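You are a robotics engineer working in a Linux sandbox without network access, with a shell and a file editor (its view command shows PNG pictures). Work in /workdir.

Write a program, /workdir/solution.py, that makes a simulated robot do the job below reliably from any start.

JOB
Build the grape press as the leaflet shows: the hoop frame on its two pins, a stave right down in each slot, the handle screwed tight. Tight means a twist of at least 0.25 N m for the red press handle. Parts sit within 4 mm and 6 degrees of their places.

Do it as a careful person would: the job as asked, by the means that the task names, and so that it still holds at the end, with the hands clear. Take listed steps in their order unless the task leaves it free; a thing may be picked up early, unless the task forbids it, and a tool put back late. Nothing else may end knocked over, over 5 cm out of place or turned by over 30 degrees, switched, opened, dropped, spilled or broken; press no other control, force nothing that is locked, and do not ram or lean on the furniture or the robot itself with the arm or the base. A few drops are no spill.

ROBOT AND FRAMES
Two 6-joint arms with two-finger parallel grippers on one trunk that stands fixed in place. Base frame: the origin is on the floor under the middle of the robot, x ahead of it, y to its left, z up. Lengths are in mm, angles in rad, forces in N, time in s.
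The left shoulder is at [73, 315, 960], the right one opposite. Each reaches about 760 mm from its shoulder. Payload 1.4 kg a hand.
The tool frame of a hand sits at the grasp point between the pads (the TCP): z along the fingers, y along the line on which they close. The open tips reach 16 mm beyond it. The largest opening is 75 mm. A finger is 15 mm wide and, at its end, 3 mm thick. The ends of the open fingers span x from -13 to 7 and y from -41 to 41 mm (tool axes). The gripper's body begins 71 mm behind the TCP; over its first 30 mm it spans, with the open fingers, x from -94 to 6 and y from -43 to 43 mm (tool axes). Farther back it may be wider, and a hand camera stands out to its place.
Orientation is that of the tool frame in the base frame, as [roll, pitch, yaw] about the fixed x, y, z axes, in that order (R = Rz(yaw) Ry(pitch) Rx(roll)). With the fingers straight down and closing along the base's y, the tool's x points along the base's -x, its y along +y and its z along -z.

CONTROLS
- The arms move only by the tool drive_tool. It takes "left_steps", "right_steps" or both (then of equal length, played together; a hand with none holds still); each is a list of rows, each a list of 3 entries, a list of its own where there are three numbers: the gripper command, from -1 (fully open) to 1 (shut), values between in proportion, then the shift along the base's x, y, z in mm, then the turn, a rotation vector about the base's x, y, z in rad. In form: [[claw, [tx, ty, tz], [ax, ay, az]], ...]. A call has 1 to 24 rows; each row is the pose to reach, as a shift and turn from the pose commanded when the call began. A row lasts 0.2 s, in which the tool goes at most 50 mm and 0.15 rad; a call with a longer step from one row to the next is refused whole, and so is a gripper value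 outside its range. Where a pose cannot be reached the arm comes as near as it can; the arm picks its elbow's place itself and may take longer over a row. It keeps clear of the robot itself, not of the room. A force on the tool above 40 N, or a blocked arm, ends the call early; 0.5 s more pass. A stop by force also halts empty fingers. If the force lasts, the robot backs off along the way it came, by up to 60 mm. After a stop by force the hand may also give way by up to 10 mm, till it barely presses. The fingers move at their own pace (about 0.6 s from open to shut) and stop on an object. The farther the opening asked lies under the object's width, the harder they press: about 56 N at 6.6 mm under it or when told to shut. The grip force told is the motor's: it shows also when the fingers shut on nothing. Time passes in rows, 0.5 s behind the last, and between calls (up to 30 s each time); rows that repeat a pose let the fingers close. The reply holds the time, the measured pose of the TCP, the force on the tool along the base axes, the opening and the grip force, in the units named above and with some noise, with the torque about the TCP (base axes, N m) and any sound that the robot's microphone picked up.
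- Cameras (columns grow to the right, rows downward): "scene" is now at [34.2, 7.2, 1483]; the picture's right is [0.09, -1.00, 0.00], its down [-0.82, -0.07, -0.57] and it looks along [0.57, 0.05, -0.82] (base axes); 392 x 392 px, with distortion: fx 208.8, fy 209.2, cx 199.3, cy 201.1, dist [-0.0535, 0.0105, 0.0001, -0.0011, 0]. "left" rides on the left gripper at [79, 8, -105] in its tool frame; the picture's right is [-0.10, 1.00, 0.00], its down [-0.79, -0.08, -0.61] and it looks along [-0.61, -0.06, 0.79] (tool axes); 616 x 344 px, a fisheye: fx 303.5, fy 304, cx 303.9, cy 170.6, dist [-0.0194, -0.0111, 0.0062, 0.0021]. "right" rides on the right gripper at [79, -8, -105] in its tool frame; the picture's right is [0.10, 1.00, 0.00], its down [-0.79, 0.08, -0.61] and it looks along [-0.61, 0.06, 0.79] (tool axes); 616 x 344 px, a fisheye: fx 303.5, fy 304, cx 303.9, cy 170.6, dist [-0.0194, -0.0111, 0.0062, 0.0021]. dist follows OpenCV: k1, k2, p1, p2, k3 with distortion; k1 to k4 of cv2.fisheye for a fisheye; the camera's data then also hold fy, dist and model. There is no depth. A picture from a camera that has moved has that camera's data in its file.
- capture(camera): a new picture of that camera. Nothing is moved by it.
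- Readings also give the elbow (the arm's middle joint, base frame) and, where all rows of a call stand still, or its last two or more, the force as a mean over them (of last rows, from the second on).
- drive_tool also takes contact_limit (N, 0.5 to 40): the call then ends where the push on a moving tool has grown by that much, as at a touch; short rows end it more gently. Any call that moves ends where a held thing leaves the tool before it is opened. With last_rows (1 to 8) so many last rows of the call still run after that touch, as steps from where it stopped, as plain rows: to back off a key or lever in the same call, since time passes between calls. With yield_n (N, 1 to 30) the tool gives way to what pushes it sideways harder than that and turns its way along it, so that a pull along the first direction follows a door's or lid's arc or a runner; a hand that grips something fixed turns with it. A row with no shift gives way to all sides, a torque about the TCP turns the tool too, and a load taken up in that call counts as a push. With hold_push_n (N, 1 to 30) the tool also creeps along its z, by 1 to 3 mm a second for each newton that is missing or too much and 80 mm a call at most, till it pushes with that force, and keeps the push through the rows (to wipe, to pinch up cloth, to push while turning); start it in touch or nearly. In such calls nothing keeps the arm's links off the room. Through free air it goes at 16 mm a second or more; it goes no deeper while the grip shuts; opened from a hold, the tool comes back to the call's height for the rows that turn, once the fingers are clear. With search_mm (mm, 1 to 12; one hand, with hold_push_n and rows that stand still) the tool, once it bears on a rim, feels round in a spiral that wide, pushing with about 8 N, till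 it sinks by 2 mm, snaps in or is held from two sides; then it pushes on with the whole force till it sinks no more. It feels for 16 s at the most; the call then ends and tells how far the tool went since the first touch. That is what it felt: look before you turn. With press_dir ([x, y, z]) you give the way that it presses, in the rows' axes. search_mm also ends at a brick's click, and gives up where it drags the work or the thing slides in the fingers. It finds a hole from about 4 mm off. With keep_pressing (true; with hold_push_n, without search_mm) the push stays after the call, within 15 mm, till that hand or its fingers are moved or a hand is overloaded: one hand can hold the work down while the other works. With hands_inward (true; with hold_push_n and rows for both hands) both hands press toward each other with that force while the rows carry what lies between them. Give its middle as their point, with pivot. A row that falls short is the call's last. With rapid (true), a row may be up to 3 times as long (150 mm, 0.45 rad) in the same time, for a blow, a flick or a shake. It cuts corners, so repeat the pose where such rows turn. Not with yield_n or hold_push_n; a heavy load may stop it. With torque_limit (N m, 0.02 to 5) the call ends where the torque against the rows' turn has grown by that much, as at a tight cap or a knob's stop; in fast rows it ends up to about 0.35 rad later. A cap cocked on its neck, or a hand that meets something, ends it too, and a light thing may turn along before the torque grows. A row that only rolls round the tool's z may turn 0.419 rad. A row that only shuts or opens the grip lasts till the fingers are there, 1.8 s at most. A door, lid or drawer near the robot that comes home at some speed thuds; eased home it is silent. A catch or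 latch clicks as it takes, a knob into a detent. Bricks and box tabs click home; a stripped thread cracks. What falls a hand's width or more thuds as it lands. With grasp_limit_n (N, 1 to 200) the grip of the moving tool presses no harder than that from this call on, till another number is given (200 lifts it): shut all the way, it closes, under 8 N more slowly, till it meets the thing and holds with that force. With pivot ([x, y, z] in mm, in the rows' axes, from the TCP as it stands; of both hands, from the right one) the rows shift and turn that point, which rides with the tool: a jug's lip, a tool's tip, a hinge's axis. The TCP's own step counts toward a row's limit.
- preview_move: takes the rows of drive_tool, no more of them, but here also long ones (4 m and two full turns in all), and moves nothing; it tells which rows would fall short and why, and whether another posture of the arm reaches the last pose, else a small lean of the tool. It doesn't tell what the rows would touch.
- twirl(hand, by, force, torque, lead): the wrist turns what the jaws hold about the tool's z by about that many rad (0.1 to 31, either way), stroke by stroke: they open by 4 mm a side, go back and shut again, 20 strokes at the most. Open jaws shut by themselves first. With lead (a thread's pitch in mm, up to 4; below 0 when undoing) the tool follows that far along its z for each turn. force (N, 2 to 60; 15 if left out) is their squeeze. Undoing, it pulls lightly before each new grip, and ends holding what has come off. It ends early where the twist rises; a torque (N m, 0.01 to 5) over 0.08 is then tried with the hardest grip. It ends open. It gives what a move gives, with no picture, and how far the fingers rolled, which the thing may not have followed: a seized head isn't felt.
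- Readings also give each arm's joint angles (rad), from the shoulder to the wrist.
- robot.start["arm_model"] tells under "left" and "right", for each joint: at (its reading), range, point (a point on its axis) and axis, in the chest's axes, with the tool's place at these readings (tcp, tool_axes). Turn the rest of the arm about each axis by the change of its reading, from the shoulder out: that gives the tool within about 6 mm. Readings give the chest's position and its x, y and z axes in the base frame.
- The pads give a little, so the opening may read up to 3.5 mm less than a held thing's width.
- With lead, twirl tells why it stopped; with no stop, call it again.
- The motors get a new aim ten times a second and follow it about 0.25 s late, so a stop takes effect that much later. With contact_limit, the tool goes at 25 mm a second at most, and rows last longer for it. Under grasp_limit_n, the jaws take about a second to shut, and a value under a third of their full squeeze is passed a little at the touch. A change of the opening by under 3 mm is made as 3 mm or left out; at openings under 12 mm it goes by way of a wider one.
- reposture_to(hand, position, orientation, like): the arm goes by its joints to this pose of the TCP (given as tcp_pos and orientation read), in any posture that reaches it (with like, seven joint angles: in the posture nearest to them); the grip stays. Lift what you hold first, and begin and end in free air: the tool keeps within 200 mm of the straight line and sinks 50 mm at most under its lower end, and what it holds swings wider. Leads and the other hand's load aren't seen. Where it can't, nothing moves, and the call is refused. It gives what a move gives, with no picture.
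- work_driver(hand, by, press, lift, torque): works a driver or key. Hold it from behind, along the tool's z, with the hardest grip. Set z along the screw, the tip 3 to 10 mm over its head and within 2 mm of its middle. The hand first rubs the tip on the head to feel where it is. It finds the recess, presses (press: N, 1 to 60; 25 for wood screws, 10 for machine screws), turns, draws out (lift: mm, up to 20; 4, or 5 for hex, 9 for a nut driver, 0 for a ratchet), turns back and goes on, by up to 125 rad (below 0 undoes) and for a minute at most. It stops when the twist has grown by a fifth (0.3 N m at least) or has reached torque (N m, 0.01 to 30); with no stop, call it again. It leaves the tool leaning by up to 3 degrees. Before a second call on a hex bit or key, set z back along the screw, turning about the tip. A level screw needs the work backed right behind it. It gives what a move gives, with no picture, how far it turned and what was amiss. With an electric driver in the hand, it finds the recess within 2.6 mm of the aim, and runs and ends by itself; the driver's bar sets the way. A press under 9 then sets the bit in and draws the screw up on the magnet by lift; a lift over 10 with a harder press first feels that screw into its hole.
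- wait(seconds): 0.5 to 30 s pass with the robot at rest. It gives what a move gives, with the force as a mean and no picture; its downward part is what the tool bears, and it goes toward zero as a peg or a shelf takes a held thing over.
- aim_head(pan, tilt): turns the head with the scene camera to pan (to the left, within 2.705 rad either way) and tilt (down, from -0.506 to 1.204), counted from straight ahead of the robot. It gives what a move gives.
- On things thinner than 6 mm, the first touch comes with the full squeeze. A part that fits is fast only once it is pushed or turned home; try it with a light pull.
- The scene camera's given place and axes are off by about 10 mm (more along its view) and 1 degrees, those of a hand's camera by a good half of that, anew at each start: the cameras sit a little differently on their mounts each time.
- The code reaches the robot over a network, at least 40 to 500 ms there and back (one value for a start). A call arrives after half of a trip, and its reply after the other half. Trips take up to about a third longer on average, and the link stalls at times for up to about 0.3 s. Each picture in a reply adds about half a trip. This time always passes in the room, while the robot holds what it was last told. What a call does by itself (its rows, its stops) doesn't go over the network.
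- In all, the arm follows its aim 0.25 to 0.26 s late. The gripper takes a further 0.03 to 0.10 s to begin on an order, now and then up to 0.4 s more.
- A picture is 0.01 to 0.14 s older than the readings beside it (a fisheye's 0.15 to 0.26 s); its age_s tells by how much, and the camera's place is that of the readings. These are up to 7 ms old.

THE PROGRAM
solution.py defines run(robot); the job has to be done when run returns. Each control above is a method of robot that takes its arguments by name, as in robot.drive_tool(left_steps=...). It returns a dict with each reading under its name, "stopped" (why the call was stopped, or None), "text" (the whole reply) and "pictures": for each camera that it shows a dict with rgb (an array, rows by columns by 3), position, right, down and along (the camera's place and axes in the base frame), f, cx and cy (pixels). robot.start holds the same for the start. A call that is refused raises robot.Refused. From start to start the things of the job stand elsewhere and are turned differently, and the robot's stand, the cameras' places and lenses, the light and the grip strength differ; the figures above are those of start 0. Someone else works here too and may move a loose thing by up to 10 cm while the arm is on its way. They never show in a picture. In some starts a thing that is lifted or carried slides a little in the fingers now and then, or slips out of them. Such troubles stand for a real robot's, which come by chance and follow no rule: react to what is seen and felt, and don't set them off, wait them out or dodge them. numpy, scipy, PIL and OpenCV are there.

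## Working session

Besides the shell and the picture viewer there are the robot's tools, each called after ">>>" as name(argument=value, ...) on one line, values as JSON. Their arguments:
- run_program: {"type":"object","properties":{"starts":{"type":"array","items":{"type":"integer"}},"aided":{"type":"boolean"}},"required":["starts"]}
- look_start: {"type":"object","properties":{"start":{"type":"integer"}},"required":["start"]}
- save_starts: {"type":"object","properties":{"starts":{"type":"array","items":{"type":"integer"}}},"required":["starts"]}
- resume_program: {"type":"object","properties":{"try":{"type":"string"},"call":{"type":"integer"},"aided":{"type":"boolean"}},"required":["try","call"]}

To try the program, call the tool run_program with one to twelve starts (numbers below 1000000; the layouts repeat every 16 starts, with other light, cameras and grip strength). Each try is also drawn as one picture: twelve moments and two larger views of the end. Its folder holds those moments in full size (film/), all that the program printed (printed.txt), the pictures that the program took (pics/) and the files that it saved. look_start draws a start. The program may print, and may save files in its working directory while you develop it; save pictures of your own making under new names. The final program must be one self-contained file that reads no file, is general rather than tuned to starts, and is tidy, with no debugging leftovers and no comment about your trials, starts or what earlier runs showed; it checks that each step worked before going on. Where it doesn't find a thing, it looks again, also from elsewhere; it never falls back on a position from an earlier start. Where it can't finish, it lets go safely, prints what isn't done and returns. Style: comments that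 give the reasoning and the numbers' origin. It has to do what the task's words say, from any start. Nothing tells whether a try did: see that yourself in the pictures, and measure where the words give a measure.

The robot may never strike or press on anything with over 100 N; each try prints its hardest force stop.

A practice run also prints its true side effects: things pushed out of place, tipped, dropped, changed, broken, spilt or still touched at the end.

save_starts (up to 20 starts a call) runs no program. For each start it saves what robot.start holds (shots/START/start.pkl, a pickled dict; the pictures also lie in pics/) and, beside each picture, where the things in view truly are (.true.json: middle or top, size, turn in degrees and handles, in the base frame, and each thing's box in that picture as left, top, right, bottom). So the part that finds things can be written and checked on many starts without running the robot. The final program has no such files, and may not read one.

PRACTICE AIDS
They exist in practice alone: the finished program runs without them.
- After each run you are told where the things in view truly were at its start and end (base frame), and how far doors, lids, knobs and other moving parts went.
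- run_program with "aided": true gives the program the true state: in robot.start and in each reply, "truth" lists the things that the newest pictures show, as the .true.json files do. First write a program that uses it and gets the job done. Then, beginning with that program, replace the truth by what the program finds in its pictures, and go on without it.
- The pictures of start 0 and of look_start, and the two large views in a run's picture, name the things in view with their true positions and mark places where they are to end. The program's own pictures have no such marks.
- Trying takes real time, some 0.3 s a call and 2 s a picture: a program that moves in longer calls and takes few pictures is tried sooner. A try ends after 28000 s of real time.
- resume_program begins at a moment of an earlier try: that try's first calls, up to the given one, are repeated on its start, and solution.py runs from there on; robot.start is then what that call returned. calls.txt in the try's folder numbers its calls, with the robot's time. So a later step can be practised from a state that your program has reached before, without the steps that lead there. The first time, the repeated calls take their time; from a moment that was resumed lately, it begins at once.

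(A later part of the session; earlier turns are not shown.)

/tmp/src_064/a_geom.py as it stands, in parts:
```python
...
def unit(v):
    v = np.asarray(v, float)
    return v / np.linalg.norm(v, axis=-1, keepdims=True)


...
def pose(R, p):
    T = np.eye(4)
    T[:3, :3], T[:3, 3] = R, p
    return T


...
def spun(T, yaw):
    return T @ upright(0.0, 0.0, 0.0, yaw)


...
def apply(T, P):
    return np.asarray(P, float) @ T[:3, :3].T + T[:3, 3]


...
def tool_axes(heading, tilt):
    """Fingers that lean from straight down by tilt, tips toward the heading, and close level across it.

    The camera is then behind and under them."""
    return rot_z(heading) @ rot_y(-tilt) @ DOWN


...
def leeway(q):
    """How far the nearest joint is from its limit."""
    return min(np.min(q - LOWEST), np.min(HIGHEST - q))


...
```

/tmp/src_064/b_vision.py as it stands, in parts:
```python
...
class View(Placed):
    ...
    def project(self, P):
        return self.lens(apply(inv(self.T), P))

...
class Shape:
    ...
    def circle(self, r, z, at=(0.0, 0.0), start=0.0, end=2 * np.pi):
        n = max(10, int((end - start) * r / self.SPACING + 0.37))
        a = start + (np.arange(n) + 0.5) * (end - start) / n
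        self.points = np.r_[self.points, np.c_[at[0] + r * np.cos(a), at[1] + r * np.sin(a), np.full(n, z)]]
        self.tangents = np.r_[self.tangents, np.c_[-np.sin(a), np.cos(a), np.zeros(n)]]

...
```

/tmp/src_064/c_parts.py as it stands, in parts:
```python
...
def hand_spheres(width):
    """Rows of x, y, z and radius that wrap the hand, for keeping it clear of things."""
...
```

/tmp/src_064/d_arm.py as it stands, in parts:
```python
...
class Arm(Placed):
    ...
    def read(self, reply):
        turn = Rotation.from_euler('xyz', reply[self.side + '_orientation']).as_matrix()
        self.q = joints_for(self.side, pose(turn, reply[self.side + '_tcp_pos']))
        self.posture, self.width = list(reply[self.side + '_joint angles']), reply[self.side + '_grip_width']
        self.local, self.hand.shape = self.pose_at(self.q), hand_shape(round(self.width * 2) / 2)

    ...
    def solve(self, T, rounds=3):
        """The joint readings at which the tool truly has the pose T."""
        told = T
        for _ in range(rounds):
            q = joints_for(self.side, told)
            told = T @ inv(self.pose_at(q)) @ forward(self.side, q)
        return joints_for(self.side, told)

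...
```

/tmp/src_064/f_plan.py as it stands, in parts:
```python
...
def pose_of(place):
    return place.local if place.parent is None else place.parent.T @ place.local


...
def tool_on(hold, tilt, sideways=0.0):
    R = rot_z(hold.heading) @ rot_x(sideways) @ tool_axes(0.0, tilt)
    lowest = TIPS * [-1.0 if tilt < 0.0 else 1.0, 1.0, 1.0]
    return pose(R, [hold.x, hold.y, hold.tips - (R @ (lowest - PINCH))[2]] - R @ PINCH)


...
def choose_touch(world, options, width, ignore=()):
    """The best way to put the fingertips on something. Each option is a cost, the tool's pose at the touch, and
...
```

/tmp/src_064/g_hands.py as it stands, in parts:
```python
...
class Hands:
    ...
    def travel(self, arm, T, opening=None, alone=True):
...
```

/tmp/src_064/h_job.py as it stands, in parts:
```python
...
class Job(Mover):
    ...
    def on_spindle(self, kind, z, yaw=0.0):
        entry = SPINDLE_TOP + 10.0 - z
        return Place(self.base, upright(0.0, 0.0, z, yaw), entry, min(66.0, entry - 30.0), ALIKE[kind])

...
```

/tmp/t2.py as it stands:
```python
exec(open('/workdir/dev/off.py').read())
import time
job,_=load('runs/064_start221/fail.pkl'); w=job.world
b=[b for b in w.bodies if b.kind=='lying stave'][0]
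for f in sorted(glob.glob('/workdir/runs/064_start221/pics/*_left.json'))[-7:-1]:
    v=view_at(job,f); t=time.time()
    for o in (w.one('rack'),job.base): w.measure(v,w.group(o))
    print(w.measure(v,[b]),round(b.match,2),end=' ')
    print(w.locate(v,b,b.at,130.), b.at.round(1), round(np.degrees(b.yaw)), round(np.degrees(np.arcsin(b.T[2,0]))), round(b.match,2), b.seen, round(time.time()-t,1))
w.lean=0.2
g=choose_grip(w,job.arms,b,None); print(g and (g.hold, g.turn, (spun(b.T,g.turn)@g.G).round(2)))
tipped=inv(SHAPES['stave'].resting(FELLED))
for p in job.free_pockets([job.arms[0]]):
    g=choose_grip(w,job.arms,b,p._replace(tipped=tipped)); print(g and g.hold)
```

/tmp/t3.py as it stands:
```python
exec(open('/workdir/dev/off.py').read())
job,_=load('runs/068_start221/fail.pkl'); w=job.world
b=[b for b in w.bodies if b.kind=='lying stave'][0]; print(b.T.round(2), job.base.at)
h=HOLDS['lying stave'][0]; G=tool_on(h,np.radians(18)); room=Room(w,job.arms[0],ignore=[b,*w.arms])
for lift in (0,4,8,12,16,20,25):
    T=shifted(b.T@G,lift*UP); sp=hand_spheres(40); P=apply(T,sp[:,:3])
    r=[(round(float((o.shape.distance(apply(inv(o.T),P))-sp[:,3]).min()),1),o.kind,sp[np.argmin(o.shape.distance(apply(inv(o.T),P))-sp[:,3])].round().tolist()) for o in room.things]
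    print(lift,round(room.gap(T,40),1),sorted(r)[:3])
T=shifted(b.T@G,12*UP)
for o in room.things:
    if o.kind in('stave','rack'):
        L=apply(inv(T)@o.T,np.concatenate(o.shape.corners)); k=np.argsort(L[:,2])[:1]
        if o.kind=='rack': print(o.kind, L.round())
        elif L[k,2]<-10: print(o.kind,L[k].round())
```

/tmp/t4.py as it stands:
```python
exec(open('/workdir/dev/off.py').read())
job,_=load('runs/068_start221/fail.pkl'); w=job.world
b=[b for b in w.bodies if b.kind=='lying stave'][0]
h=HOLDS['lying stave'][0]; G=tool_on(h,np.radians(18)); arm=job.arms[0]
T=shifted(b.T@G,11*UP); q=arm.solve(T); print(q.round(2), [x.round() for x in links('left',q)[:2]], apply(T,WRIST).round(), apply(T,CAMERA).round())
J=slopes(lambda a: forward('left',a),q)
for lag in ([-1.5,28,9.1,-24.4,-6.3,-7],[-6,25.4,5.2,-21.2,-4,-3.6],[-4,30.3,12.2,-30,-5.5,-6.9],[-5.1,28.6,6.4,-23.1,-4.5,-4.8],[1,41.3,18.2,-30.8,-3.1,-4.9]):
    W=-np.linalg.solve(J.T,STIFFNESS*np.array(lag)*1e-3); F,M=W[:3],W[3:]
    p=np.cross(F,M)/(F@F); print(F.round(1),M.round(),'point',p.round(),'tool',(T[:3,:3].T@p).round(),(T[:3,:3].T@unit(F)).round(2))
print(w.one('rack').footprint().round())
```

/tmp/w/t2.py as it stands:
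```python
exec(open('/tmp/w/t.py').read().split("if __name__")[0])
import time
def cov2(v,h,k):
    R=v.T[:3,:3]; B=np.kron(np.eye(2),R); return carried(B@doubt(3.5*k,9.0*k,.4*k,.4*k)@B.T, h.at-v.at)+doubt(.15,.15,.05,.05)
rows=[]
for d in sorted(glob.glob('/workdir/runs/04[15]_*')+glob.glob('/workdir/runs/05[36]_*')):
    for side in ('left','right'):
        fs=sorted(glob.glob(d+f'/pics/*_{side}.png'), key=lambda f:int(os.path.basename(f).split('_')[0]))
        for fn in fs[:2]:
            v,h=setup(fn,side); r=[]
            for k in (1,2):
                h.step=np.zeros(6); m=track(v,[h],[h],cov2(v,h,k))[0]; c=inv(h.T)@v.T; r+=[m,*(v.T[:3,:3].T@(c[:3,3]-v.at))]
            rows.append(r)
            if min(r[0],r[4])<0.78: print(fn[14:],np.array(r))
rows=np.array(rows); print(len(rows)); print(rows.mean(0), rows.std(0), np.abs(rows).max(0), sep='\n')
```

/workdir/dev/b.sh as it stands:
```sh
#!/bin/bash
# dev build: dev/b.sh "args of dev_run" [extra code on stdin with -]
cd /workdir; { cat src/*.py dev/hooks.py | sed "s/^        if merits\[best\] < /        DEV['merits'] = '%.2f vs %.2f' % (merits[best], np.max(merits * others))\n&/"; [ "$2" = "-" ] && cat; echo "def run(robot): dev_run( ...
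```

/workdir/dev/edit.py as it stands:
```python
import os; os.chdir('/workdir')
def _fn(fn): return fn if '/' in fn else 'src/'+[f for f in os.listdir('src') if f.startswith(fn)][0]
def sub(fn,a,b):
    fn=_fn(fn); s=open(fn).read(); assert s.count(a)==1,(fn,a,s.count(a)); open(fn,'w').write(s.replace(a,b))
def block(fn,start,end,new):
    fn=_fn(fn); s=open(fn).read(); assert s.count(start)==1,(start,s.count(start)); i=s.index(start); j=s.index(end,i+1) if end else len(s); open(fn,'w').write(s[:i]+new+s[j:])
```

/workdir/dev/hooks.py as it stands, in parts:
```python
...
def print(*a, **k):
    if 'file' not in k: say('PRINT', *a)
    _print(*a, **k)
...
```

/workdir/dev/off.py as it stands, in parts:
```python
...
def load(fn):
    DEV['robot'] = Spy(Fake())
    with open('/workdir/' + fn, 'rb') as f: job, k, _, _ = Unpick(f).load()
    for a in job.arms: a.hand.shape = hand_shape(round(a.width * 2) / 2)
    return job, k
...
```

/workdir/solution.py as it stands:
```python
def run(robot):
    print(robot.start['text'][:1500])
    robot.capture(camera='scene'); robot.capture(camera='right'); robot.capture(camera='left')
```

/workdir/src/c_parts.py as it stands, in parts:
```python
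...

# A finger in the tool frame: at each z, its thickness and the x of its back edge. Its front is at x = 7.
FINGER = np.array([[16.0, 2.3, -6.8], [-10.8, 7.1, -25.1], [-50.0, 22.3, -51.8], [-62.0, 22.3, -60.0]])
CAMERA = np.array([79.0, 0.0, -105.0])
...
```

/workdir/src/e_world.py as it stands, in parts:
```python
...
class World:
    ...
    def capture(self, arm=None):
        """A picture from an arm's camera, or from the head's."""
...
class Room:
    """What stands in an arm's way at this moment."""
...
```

```bash
cd /workdir; sed -i 's/np.radians(18)/np.radians(-18)/' /tmp/t3.py /tmp/t4.py; python /tmp/t3.py | grep -v "^ \[\|^rack"; python /tmp/t4.py | head -6
```

```text
[[  0.2   0.9  -0.3 405.1]
0 3.7 [(3.7, 'stave', [-53.0, 20.0, -52.0, 0.0]), (4.9, 'stave', [-65.0, -10.0, -69.0, 8.0]), (5.3, 'stave', [-53.0, 42.0, -52.0, 0.0])]
4 4.3 [(4.3, 'stave', [-53.0, 20.0, -52.0, 0.0]), (6.9, 'stave', [-48.0, 40.0, -45.0, 0.0]), (8.0, 'stave', [-65.0, -10.0, -69.0, 8.0])]
8 5.7 [(5.7, 'stave', [-48.0, 20.0, -45.0, 0.0]), (6.9, 'stave', [-48.0, 40.0, -45.0, 0.0]), (8.5, 'frame', [-34.0, 32.0, -24.0, 0.0])]
12 5.7 [(5.7, 'stave', [-48.0, 20.0, -45.0, 0.0]), (8.2, 'stave', [-44.0, 38.0, -38.0, 0.0]), (9.5, 'frame', [-25.0, 20.0, -10.0, 0.0])]
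16 7.7 [(7.7, 'stave', [-44.0, 20.0, -38.0, 0.0]), (8.2, 'stave', [-44.0, 38.0, -38.0, 0.0]), (9.5, 'frame', [-25.0, 20.0, -10.0, 0.0])]
20 7.7 [(7.7, 'stave', [-44.0, 20.0, -38.0, 0.0]), (9.2, 'stave', [-44.0, 38.0, -38.0, 0.0]), (9.5, 'frame', [-25.0, 20.0, -10.0, 0.0])]
25 9.5 [(9.5, 'frame', [-25.0, 20.0, -10.0, 0.0]), (9.5, 'stave', [-39.0, 35.0, -31.0, 0.0]), (9.7, 'stave', [-39.0, 20.0, -31.0, 0.0])]
stave [[-124.  -50.  -28.]]
stave [[-58.   3. -44.]]
stave [[-72.  72. -28.]]
stave [[-89. -39. -39.]]
stave [[-64. -12. -44.]]
stave [[-56.  39. -39.]]
stave [[-103.   84.  -15.]]
[-0.5  0.4  2.   0.4 -0.1 -0.7] [array([ 163.,  245., 1205.]), array([ 349.,  145., 1068.])] [381. 141. 999.] [357. 234. 901.]
[-3.   1.7  6.9] [-167. -115.   16.] point [ 14. -19.  11.] tool [-24.   7.  -2.] [ 0.  -0.1 -1. ]
[-3.2  3.1  5.8] [-466. -290.  -63.] point [ 28. -54.  45.] tool [-72.  11. -21.] [ 0.2 -0.1 -1. ]
[-2.1  2.   7.9] [-145.  180.   -5.] point [-20. -16.  -1.] tool [ -8. -25.   1.] [-0. -0. -1.]
[-3.6  3.1  6.5] [-450. -320.  -50.] point [ 30. -48.  39.] tool [-65.  15. -16.] [ 0.2 -0.2 -1. ]
[-3.1  1.3 10.5] [-28. 148. -13.] point [-13.  -3.  -3.] tool [  3. -13.   1.] [-0.1 -0.1 -1. ]
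```

```bash
cd /workdir; ls runs/069_start221/pics | tail; python - <<'E'
import cv2
im=cv2.imread('runs/069_start221/film.png'); print(im.shape)
h=im.shape[0]; cv2.imwrite('dev/m.png', im[int(h*0.5):])
E
```

```text
644_scene.json
644_scene.png
645_right.json
645_right.png
646_left.json
646_left.png
(1000, 1280, 3)
```

View /workdir/dev/m.png

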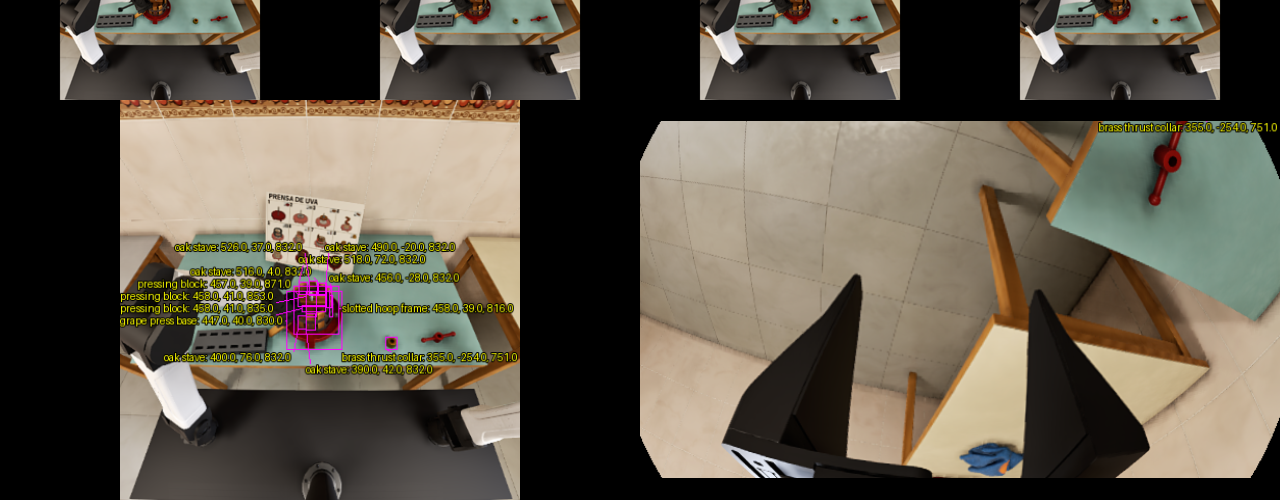

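```bash
cd /workdir; grep "===== 1 " runs/064_start222/log.txt; dev/b.sh "resume='/workdir/runs/064_start222/ck01.pkl', last=0, then=test" - <<'E'
def test(job):
    L, R_ = job.arms
    T = pose(tool_axes(0.0, 0.0), [400.0, 90.0, 1000.0])
    job.travel(L, T, 40.0)
    for n, (hd, far) in enumerate(((np.pi / 2, 260.0), (np.pi / 2 - 0.5, 270.0))):
        R = tool_axes(hd, 0.85)
        target = apply(T, [-40.0, 0.0, -40.0])
        job.travel(R_, pose(R, target - R @ (CAMERA + far * unit([-0.5, 0.0, 0.87]))), OPEN, alone=False)
        v = job.world.capture(R_)
        im = cv2.resize(v.rgb[:, :, ::-1], None, fx=5, fy=5, interpolation=cv2.INTER_CUBIC); im = (255 * (im / 255.) ** .55).astype(np.uint8)
        raw = im.copy()
        sp = hand_spheres(40); sp = sp[sp[:, 2] > -72]; P = sp[:, :3] + np.outer(sp[:, 3], [0, 0, 1])
        for u, p in zip(v.project(apply(L.T, P)), P): cv2.circle(im, (int(u[0] * 5 + 2), int(u[1] * 5 + 2)), 2, (0, 255, 0) if p[1] < 0 else (0, 0, 255), -1)
        c = (v.project(target) * 5).astype(int)
        cut = lambda a: a[max(c[1] - 400, 0):c[1] + 400, max(c[0] - 450, 0):c[0] + 450][::-1, ::-1]
        cv2.imwrite('side%d.png' % n, np.hstack([cut(raw), cut(im)]))
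E
```

```text
  60.7 c18 ===== 1 base
```

>>> resume_program(try="064_start222", call=18)

```text
start 222: the program ran to its end; ended at 73 s after 8 calls; force stops 0; side effects: none; picture: runs/070_start222/film.png
truly, at the start (base frame, mm): grape press base middle [432.0, 37.0, 830.0], turned -93.0 degrees; steel strainer middle [542.0, -160.0, 751.0], turned -82.0 degrees; round pressing board middle [545.0, -349.0, 755.0], turned -174.0 degrees; pressing block middle [409.0, -160.0, 749.0], turned -84.0 degrees; pressing block middle [321.0, -154.0, 749.0], turned -82.0 degrees; pressing block middle [402.0, -280.0, 749.0], turned -168.0 degrees; brass thrust collar middle [361.0, -407.0, 751.0], turned -58.0 degrees; slotted hoop frame middle [501.0, 317.0, 782.0], turned -92.0 degrees; oak stave middle [263.0, 455.0, 802.0], turned -77.0 degrees; oak stave middle [272.0, 414.0, 802.0], turned -77.0 degrees; oak stave middle [281.0, 374.0, 802.0], turned -77.0 degrees; oak stave middle [291.0, 333.0, 802.0], turned -77.0 degrees; oak stave middle [300.0, 292.0, 802.0], turned -77.0 degrees; oak stave middle [309.0, 251.0, 802.0], turned -77.0 degrees; oak stave middle [314.0, 467.0, 802.0], turned -77.0 degrees; oak stave middle [323.0, 426.0, 802.0], turned -77.0 degrees
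truly, at the end (base frame, mm): grape press base middle [432.0, 37.0, 830.0], turned -93.0 degrees; steel strainer middle [542.0, -160.0, 751.0], turned -82.0 degrees; round pressing board middle [545.0, -349.0, 755.0], turned -174.0 degrees; pressing block middle [409.0, -160.0, 749.0], turned -84.0 degrees; pressing block middle [321.0, -154.0, 749.0], turned -82.0 degrees; pressing block middle [402.0, -280.0, 749.0], turned -168.0 degrees; brass thrust collar middle [361.0, -407.0, 751.0], turned -58.0 degrees; slotted hoop frame middle [501.0, 317.0, 782.0], turned -92.0 degrees; oak stave middle [263.0, 455.0, 802.0], turned -77.0 degrees; oak stave middle [272.0, 414.0, 802.0], turned -77.0 degrees; oak stave middle [281.0, 374.0, 802.0], turned -77.0 degrees; oak stave middle [291.0, 333.0, 802.0], turned -77.0 degrees; oak stave middle [300.0, 292.0, 802.0], turned -77.0 degrees; oak stave middle [309.0, 251.0, 802.0], turned -77.0 degrees; oak stave middle [314.0, 467.0, 802.0], turned -77.0 degrees; oak stave middle [323.0, 426.0, 802.0], turned -77.0 degrees
      ~~~~~~~^^^^^^^^^^^^^^^^^^
  File "solution.py", line 1052, in settle
    raise Setback(f'the {self.side} arm did not get to its place')
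<run_path>.Setback: the left arm did not get to its place
```

```bash
cd /workdir; python - <<'E'
import cv2,glob,numpy as np
ims=[cv2.imread(f) for f in sorted(glob.glob('runs/070_start222/side*.png'))]
cv2.imwrite('dev/m.png', cv2.resize(np.vstack(ims),None,fx=.8,fy=.8,interpolation=cv2.INTER_AREA))
E
```

```text
Traceback (most recent call last):
  File "<stdin>", line 3, in <module>
ValueError: need at least one array to concatenate
```

View /workdir/dev/m.png

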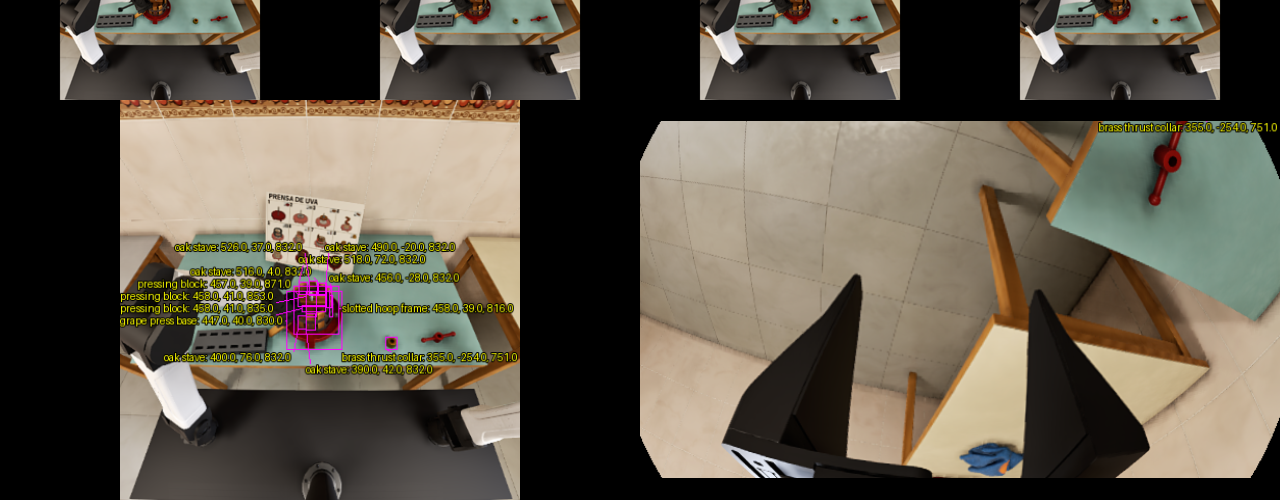

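```bash
cd /workdir; cat > /tmp/t5.py <<'E'
exec(open('/workdir/dev/off.py').read())
job,_=load('runs/064_start222/ck01.pkl'); L,R_=job.arms
T = pose(tool_axes(0.0, 0.4), [400.0, 130.0, 960.0]); print(leeway(L.solve(T)), Room(job.world,L,ignore=job.arms).gap(T,40))
for hd,far,t in ((np.pi/2,270,.85),(np.pi/2-.5,280,.85)):
    R = tool_axes(hd, t); target = apply(T, [-40.0, 0.0, -40.0]); P=pose(R, target - R @ (CAMERA + far * unit([-0.5, 0.0, 0.87])))
    print(P[:3,3], leeway(R_.solve(P)), Room(job.world,R_,ignore=job.arms).gap(P,75))
E
python /tmp/t5.py; sed -i 's/T = pose(tool_axes(0.0, 0.0), \[400.0, 90.0, 1000.0\])/T = pose(tool_axes(0.0, 0.4), [400.0, 130.0, 960.0])/; s/(np.pi \/ 2, 260.0), (np.pi \/ 2 - 0.5, 270.0)/(np.pi \/ 2, 270.0), (np.pi \/ 2 - 0.5, 280.0)/' solution.py
```

```text
0.6910096838487194 25.0
[ 421.3   -3.6 1055.9] 0.5300683488143398 25.0
[ 352.5    4.1 1057.9] 0.955572962984365 25.0
```

>>> resume_program(try="064_start222", call=18)

```text
start 222: the program ran to its end; ended at 86 s after 10 calls; force stops 0; side effects: none; picture: runs/071_start222/film.png
truly, at the start (base frame, mm): grape press base middle [432.0, 37.0, 830.0], turned -93.0 degrees; steel strainer middle [542.0, -160.0, 751.0], turned -82.0 degrees; round pressing board middle [545.0, -349.0, 755.0], turned -174.0 degrees; pressing block middle [409.0, -160.0, 749.0], turned -84.0 degrees; pressing block middle [321.0, -154.0, 749.0], turned -82.0 degrees; pressing block middle [402.0, -280.0, 749.0], turned -168.0 degrees; brass thrust collar middle [361.0, -407.0, 751.0], turned -58.0 degrees; slotted hoop frame middle [501.0, 317.0, 782.0], turned -92.0 degrees; oak stave middle [263.0, 455.0, 802.0], turned -77.0 degrees; oak stave middle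 [272.0, 414.0, 802.0], turned -77.0 degrees; oak stave middle [281.0, 374.0, 802.0], turned -77.0 degrees; oak stave middle [291.0, 333.0, 802.0], turned -77.0 degrees; oak stave middle [300.0, 292.0, 802.0], turned -77.0 degrees; oak stave middle [309.0, 251.0, 802.0], turned -77.0 degrees; oak stave middle [314.0, 467.0, 802.0], turned -77.0 degrees; oak stave middle [323.0, 426.0, 802.0], turned -77.0 degrees
truly, at the end (base frame, mm): grape press base middle [432.0, 37.0, 830.0], turned -93.0 degrees; steel strainer middle [542.0, -160.0, 751.0], turned -82.0 degrees; round pressing board middle [545.0, -349.0, 755.0], turned -174.0 degrees; pressing block middle [409.0, -160.0, 749.0], turned -84.0 degrees; pressing block middle [321.0, -154.0, 749.0], turned -82.0 degrees; pressing block middle [402.0, -280.0, 749.0], turned -168.0 degrees; brass thrust collar middle [361.0, -407.0, 751.0], turned -58.0 degrees; slotted hoop frame middle [501.0, 317.0, 782.0], turned -92.0 degrees; oak stave middle [263.0, 455.0, 802.0], turned -77.0 degrees; oak stave middle [272.0, 414.0, 802.0], turned -77.0 degrees; oak stave middle [281.0, 374.0, 802.0], turned -77.0 degrees; oak stave middle [291.0, 333.0, 802.0], turned -77.0 degrees; oak stave middle [300.0, 292.0, 802.0], turned -77.0 degrees; oak stave middle [309.0, 251.0, 802.0], turned -77.0 degrees; oak stave middle [314.0, 467.0, 802.0], turned -77.0 degrees; oak stave middle [323.0, 426.0, 802.0], turned -77.0 degrees
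```

```bash
cd /workdir; python - <<'E'
import cv2,glob,numpy as np
ims=[cv2.imread(f) for f in sorted(glob.glob('runs/071_start222/side*.png'))]
cv2.imwrite('dev/side.png', cv2.resize(np.vstack(ims),None,fx=.8,fy=.8,interpolation=cv2.INTER_AREA))
E
```

```text
(no output)
```

View /workdir/dev/side.png

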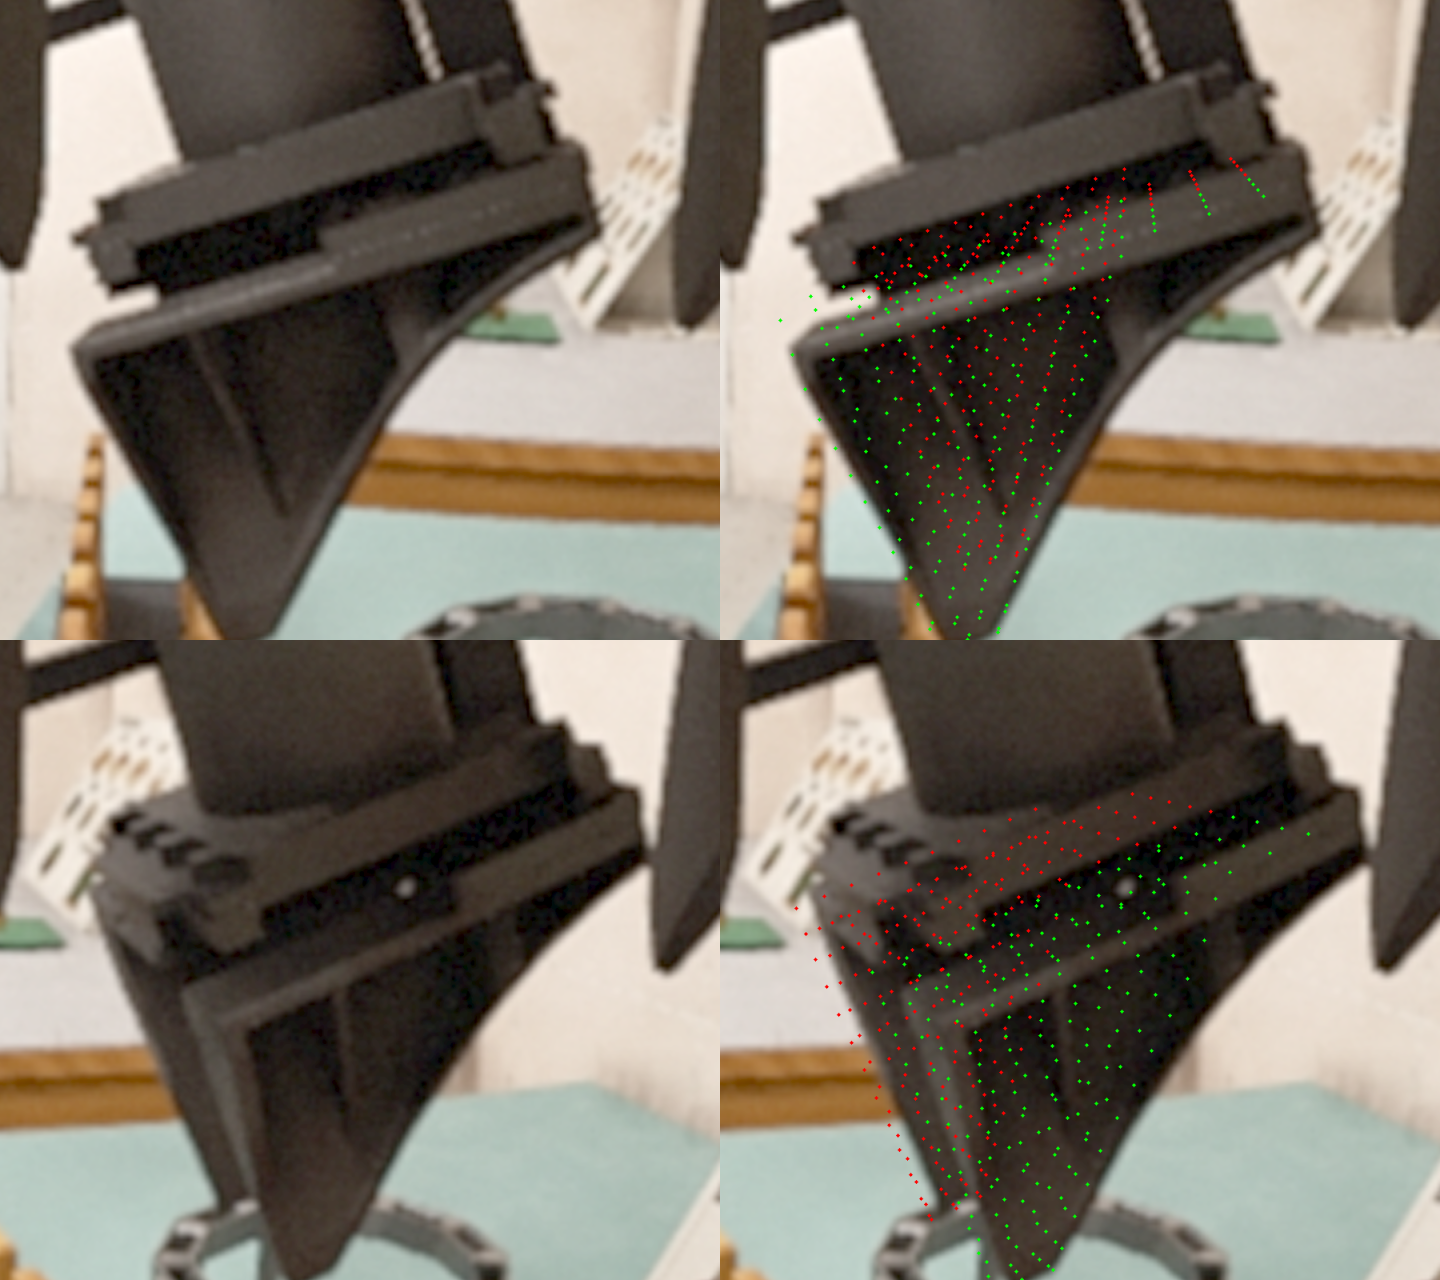

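```bash
cd /workdir; cat > /tmp/sq.py <<'E'
exec(open('/workdir/dev/off.py').read())
for d in sorted(glob.glob('/workdir/runs/064_*'))[:12]:
    s=''
    for ck in ('ck08','ck21'):
        if not os.path.exists(d+'/%s.pkl'%ck): continue
        job,_=load(d[9:]+'/%s.pkl'%ck); w=job.world
        for z,yaw in BLOCKS:
            place=job.on_spindle('block',z,yaw); holds=[Hold(0.0, x, 0.0, 10.0, 34.0, 45.0) for x in (-30.0, -35.0, -24.0, 29.0)]
            c=choose_touch(w,[(0.5 * tilt, spun(pose_of(place), turn) @ tool_on(hold, tilt), np.zeros(3)) for hold in holds for turn in BOTH_WAYS for tilt in TILTS[:-2]],45.0)
            s+=' %4s'%('-' if c is None else round(np.degrees(np.arccos(min(1,-c[1][2,2])))))
        s+=' |'
    print(d[-3:],s)
E
python /tmp/sq.py > /tmp/sq0.txt; cat > /tmp/e4.py <<'E'
exec(open('/workdir/dev/edit.py').read())
sub('c',"[-10.8, 7.1, -25.1], [-50.0, 22.3, -51.8], [-62.0, 22.3, -60.0]])","[-10.8, 7.1, -25.1], [-35.0, 16.5, -46.0], [-50.0, 22.3, -86.0], [-62.0, 22.3, -91.0]])")
sub('c',"# A finger in the tool frame: at each z, its thickness and the x of its back edge. Its front is at x = 7.","# A finger in the tool frame, measured in pictures: at each z, its thickness and the x of its back edge. Its front is at x = 7.")
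E
python /tmp/e4.py; python /tmp/sq.py > /tmp/sq1.txt; paste /tmp/sq0.txt /tmp/sq1.txt; python /tmp/t2.py | tail -17
```

```text
215    31   25   18 |    -   10   18 |	215    31   25   18 |    -   10   18 |
216    18   25   25 |    -   18   18 |	216    18   25   25 |    -   18   18 |
217     0   18    0 |    -   18   10 |	217     0   18    0 |    -   18   10 |
218    18   18   25 |    -   18   31 |	218    18   18   25 |    -   18   31 |
220    18   25   10 |    -   10   10 |	220    18   25   10 |    -   10   10 |
221    31   25   18 |	221    31   25   18 |
222    31   25   18 |    -   18   10 |	222    31   25   18 |    -   18   10 |
223    37   25   25 |    -   18   18 |	223    37   25   25 |    -   18   18 |
224    18   25   31 |    -   18   37 |	224    18   25   31 |    -   18   37 |
225    31   18   37 |    -   18   37 |	225    31   18   37 |    -   18   37 |
226    31   25   18 |    -   18   18 |	226    31   25   18 |    -   18   18 |
227    37   25   31 |    -   10   31 |	227    37   25   31 |    -   10   31 |
True 0.91 True [403.7 158.5 780.5] -75 40 0.93 137 6.5
(Hold(heading=0.0, x=40.0, y=0.0, tips=2.5, width=26.0, opening=40.0, cost=0.0), np.float64(0.0), array([[ -0.2,   0.9,   0.3, 406.5],
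       [  0.6,   0.3,  -0.7, 142.7],
       [ -0.8,   0.1,  -0.6, 819.2],
       [  0. ,   0. ,   0. ,   1. ]]))
None
None
None
None
None
None
None
None
None
None
None
None
```

```bash
cd /workdir; cat dev/dr.sh; (dev/dr.sh $(seq 0 31) > /tmp/dry14.txt 2>&1 &) ; dev/b.sh "resume='/workdir/runs/064_start221/ck20.pkl', last=20"
```

```text
#!/bin/bash
# dev/dr.sh N... : dry runs on two cores, summary only; details in /tmp/d1.txt /tmp/d2.txt
cd /workdir; A=(); B=(); i=0; for s in "$@"; do if ((i++ % 2)); then A+=($s); else B+=($s); fi; done
python dev/dry.py "${A[@]}" > /tmp/d1.txt 2>&1 & python dev/dry.py "${B[@]}" > /tmp/d2.txt 2>&1; wait
cat /tmp/d1.txt /tmp/d2.txt | sort -n | awk '{n=0;w=0;t=0; for(i=1;i<=NF;i++){if($i~/!!|LIMIT|Error/)n++; if($i~/NOW|BAD/)w++; if($i~/>T/)t++}; printf "%s:%s b%d nw%d r%d %s | ", $1,$2,n,w,t,$NF}'; echo
```

>>> resume_program(try="064_start221", call=522)

```text
start 221: the program ran to its end; ended at 1285 s after 36 calls; force stops 0; side effects: none; picture: runs/072_start221/film.png
truly, at the start (base frame, mm): grape press base middle [530.0, 59.0, 830.0], turned -93.0 degrees; steel strainer middle [606.0, -188.0, 751.0], turned 96.0 degrees; round pressing board middle [595.0, -357.0, 755.0], turned -180.0 degrees; pressing block middle [483.0, -143.0, 749.0], turned -92.0 degrees; pressing block middle [396.0, -157.0, 749.0], turned -73.0 degrees; pressing block middle [313.0, -83.0, 749.0], turned -95.0 degrees; brass thrust collar middle [355.0, -254.0, 751.0], turned 13.0 degrees; slotted hoop frame middle [565.0, 329.0, 782.0], turned -91.0 degrees; oak stave middle [321.0, 440.0, 802.0], turned -87.0 degrees; oak stave middle [324.0, 398.0, 802.0], turned -87.0 degrees; oak stave middle [326.0, 356.0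, 802.0], turned -87.0 degrees; oak stave middle [328.0, 314.0, 802.0], turned -87.0 degrees; oak stave middle [331.0, 272.0, 802.0], turned -87.0 degrees; oak stave middle [333.0, 230.0, 802.0], turned -87.0 degrees; oak stave middle [373.0, 443.0, 802.0], turned -87.0 degrees; oak stave middle [375.0, 401.0, 802.0], turned -87.0 degrees
truly, at the end (base frame, mm): grape press base middle [447.0, 40.0, 830.0], turned -92.0 degrees; round pressing board middle [457.0, 40.0, 811.0], turned -128.0 degrees; pressing block middle [458.0, 41.0, 835.0], turned -90.0 degrees; pressing block middle [457.0, 39.0, 871.0], turned -93.0 degrees; pressing block middle [458.0, 41.0, 853.0], turned 0.0 degrees; brass thrust collar middle [355.0, -254.0, 751.0], turned 13.0 degrees; slotted hoop frame middle [458.0, 40.0, 816.0], turned -91.0 degrees; oak stave middle [456.0, -27.0, 832.0], turned 179.0 degrees; oak stave middle [516.0, 5.0, 832.0], turned -122.0 degrees; oak stave middle [517.0, 73.0, 832.0], turned 119.0 degrees; oak stave middle [460.0, 109.0, 832.0], turned -1.0 degrees; oak stave middle [400.0, 76.0, 832.0], turned -121.0 degrees; oak stave middle [390.0, 42.0, 832.0], turned -91.0 degrees; oak stave middle [490.0, -19.0, 832.0], turned -151.0 degrees; oak stave middle [526.0, 39.0, 832.0], turned -91.0 degrees; oak stave middle [493.0, 99.0, 832.0], turned 149.0 degrees
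stave 12: no stave is to be found
stave 12: no grip gets a lying stave to its place
stave 12: no grip gets a lying stave to its place
stave 12: no grip gets a lying stave to its place
stave 12: no grip gets a lying stave to its place
stave 12: no grip gets a lying stave to its place
stave 12: no grip gets a lying stave to its place
stave 12: no grip gets a lying stave to its place
, arguments): job.withdraw(); raise RuntimeError('gave up ' + name)
                                                               ^^^^^^^^^^^^^^^^^^^^^^^^^^^^^^^^^^^^^
RuntimeError: gave up stave 12
```

```bash
cd /workdir; grep -v settle runs/072_start221/log.txt | cut -c1-200 | tail -n +12 | head -70; cat /tmp/dry14.txt | cut -c1-200
```

```text
1107.5 c545    as lying stave 0.86
1107.5 c545   locate lying stave True [0. 0.] -> [416.3 174. ] yaw 134
1114.5 c547    as lying stave 0.79
1114.5 c547   locate lying stave True [416.2 174. ] -> [403.8 157.8] yaw -75
1114.5 c547 look 149 left hand:0.96(0.0) rack:0.98/133(1.7,0.2) base:0.68/1052(0.3,0.0) !lyin:0.14/92(0.0,0.0) coll:0.86/88(0.5,0.1) lyin:0.91/146(0.7,4.1)
1114.5 c547 grip lying stave left hold [ 0.  40.   0.   2.5 26.  40.   0. ] tilt 10 turns 0 0 0.0s
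1114.5 c547 grip lying stave left hold [ 0.  40.   0.   2.5 26.  40.   0. ] tilt 10 turns 0 0 0.0s
1114.5 c547 PRINT stave 12: no grip gets a lying stave to its place
1148.8 c550 look 150 scene rack:0.94/374(0.1,0.0) base:0.70/2349(0.0,0.0) handl:0.84/150(0.1,0.0) lyin:0.77>>0.84/164(3.5,0.7) coll:0.75/91(0.0,0.0)
1148.8 c550 grip lying stave left hold [ 0.  40.   0.   2.5 26.  40.   0. ] tilt 0 turns 0 0 0.1s
1148.8 c550 grip lying stave left hold [ 0.  40.   0.   2.5 26.  40.   0. ] tilt 0 turns 0 0 0.1s
1148.8 c550 PRINT stave 12: no grip gets a lying stave to its place
1148.8 c551 look 151 scene rack:0.95/378(0.0,0.0) base:0.70/2347(0.0,0.0) handl:0.85/150(0.0,0.0) lyin:0.82/164(0.2,0.4) coll:0.77/91(0.0,0.0)
1148.8 c551 grip lying stave left hold [ 0.  40.   0.   2.5 26.  40.   0. ] tilt 18 turns 0 0 0.1s
1148.8 c551 grip lying stave left hold [ 0.  40.   0.   2.5 26.  40.   0. ] tilt 18 turns 0 0 0.1s
1148.8 c551 PRINT stave 12: no grip gets a lying stave to its place
1148.8 c552 look 152 scene rack:0.95/378(0.0,0.0) base:0.70/2347(0.0,0.0) handl:0.85/150(0.0,0.0) lyin:0.87/164(0.1,0.4) coll:0.76/91(0.0,0.0)
1148.8 c552 grip lying stave left hold [ 0.  40.   0.   2.5 26.  40.   0. ] tilt 0 turns 0 0 0.0s
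1148.8 c552 grip lying stave left hold [ 0.  40.   0.   2.5 26.  40.   0. ] tilt 0 turns 0 0 0.0s
1148.8 c552 PRINT stave 12: no grip gets a lying stave to its place
1148.8 c553 look 153 scene rack:0.95/378(0.0,0.0) base:0.70/2347(0.0,0.0) handl:0.85/150(0.0,0.0) lyin:0.85/164(0.1,0.3) coll:0.74/91(0.0,0.0)
1148.8 c553 grip lying stave left hold [ 0.  40.   0.   2.5 26.  40.   0. ] tilt 18 turns 0 0 0.1s
1148.8 c553 grip lying stave left hold [ 0.  40.   0.   2.5 26.  40.   0. ] tilt 18 turns 0 0 0.1s
1148.8 c553 PRINT stave 12: no grip gets a lying stave to its place
1148.8 c554 look 154 scene rack:0.94/378(0.0,0.0) base:0.70/2347(0.0,0.0) handl:0.84/150(0.0,0.0) lyin:0.85/164(0.1,0.3) coll:0.76/91(0.0,0.0)
1148.8 c554 grip lying stave left hold [ 0.  40.   0.   2.5 26.  40.   0. ] tilt 10 turns 0 0 0.1s
1148.8 c554 grip lying stave left hold [ 0.  40.   0.   2.5 26.  40.   0. ] tilt 10 turns 0 0 0.1s
1148.8 c554 PRINT stave 12: no grip gets a lying stave to its place
1148.8 c555 look 155 scene rack:0.94/378(0.0,0.0) base:0.70/2347(0.0,0.0) handl:0.83/150(0.0,0.0) lyin:0.87/164(0.1,0.3) coll:0.76/91(0.0,0.0)
1148.8 c555 grip lying stave left hold [ 0.  40.   0.   2.5 26.  40.   0. ] tilt 18 turns 0 0 0.1s
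1148.8 c555 grip lying stave left hold [ 0.  40.   0.   2.5 26.  40.   0. ] tilt 18 turns 0 0 0.1s
1148.8 c555 PRINT stave 12: no grip gets a lying stave to its place
1148.8 c555 Traceback (most recent call last):
  File "solution.py", line 2750, in dev_run
    if not job.attempt(name, step, arguments): job.withdraw(); raise RuntimeError('gave up ' + name)
                                                               ^^^^^^^^^^^^^^^^^^^^^^^^^^^^^^^^^^^^^
RuntimeError: gave up stave 12

1148.8 c555 ===== FAIL
0:12s b0 nw0 r2 crankL40 | 0:24s b0 nw0 r2 crankL40 | 1:15s b0 nw0 r3 crankL40 | 1:26s b0 nw0 r3 crankL40 | 2:10s b0 nw0 r1 crankL40 | 2:9s b0 nw0 r1 crankL40 | 3:14s b0 nw0 r1 crankL40 | 3:15s b0 nw0
```

```bash
cd /workdir; ls; wc -l src/*.py; tr '|' '\n' < /tmp/dry14.txt | head -50
```

```text
dev
old
pics
runs
shots
solution.py
src
start0
   181 src/a_geom.py
   466 src/b_vision.py
   206 src/c_parts.py
   218 src/d_arm.py
   448 src/e_world.py
   181 src/f_plan.py
   519 src/g_hands.py
   380 src/h_job.py
  2599 total
0:12s b0 nw0 r2 crankL40 
 0:24s b0 nw0 r2 crankL40 
 1:15s b0 nw0 r3 crankL40 
 1:26s b0 nw0 r3 crankL40 
 2:10s b0 nw0 r1 crankL40 
 2:9s b0 nw0 r1 crankL40 
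 3:14s b0 nw0 r1 crankL40 
 3:15s b0 nw0 r1 crankL40 
 4:10s b0 nw0 r0 crankL40 
 4:24s b0 nw0 r1 crankL40 
 5:13s b0 nw0 r2 crankR40 
 5:22s b0 nw0 r2 crankR40 
 6:12s b0 nw0 r1 crankL40 
 6:13s b0 nw0 r1 crankL40 
 7:10s b0 nw0 r0 crankL40 
 7:8s b0 nw0 r0 crankL40 
 8:14s b0 nw0 r1 crankL40 
 8:25s b0 nw0 r1 crankL40 
 9:12s b0 nw0 r0 crankR40 
 9:14s b0 nw0 r0 crankR40 
 10:14s b0 nw0 r1 crankL40 
 10:20s b0 nw0 r1 crankL40 
 11:32s b0 nw0 r1 crankR40 
 11:36s b0 nw0 r1 crankR40 
 12:20s b0 nw0 r2 crankR40 
 12:22s b0 nw0 r2 crankR40 
 13:14s b0 nw0 r1 crankL40 
 13:15s b0 nw0 r1 crankL40 
 14:14s b0 nw0 r0 crankL40 
 14:8s b0 nw0 r0 crankL40 
 15:18s b0 nw0 r1 crankL40 
 15:9s b0 nw0 r1 crankL40 
 
```

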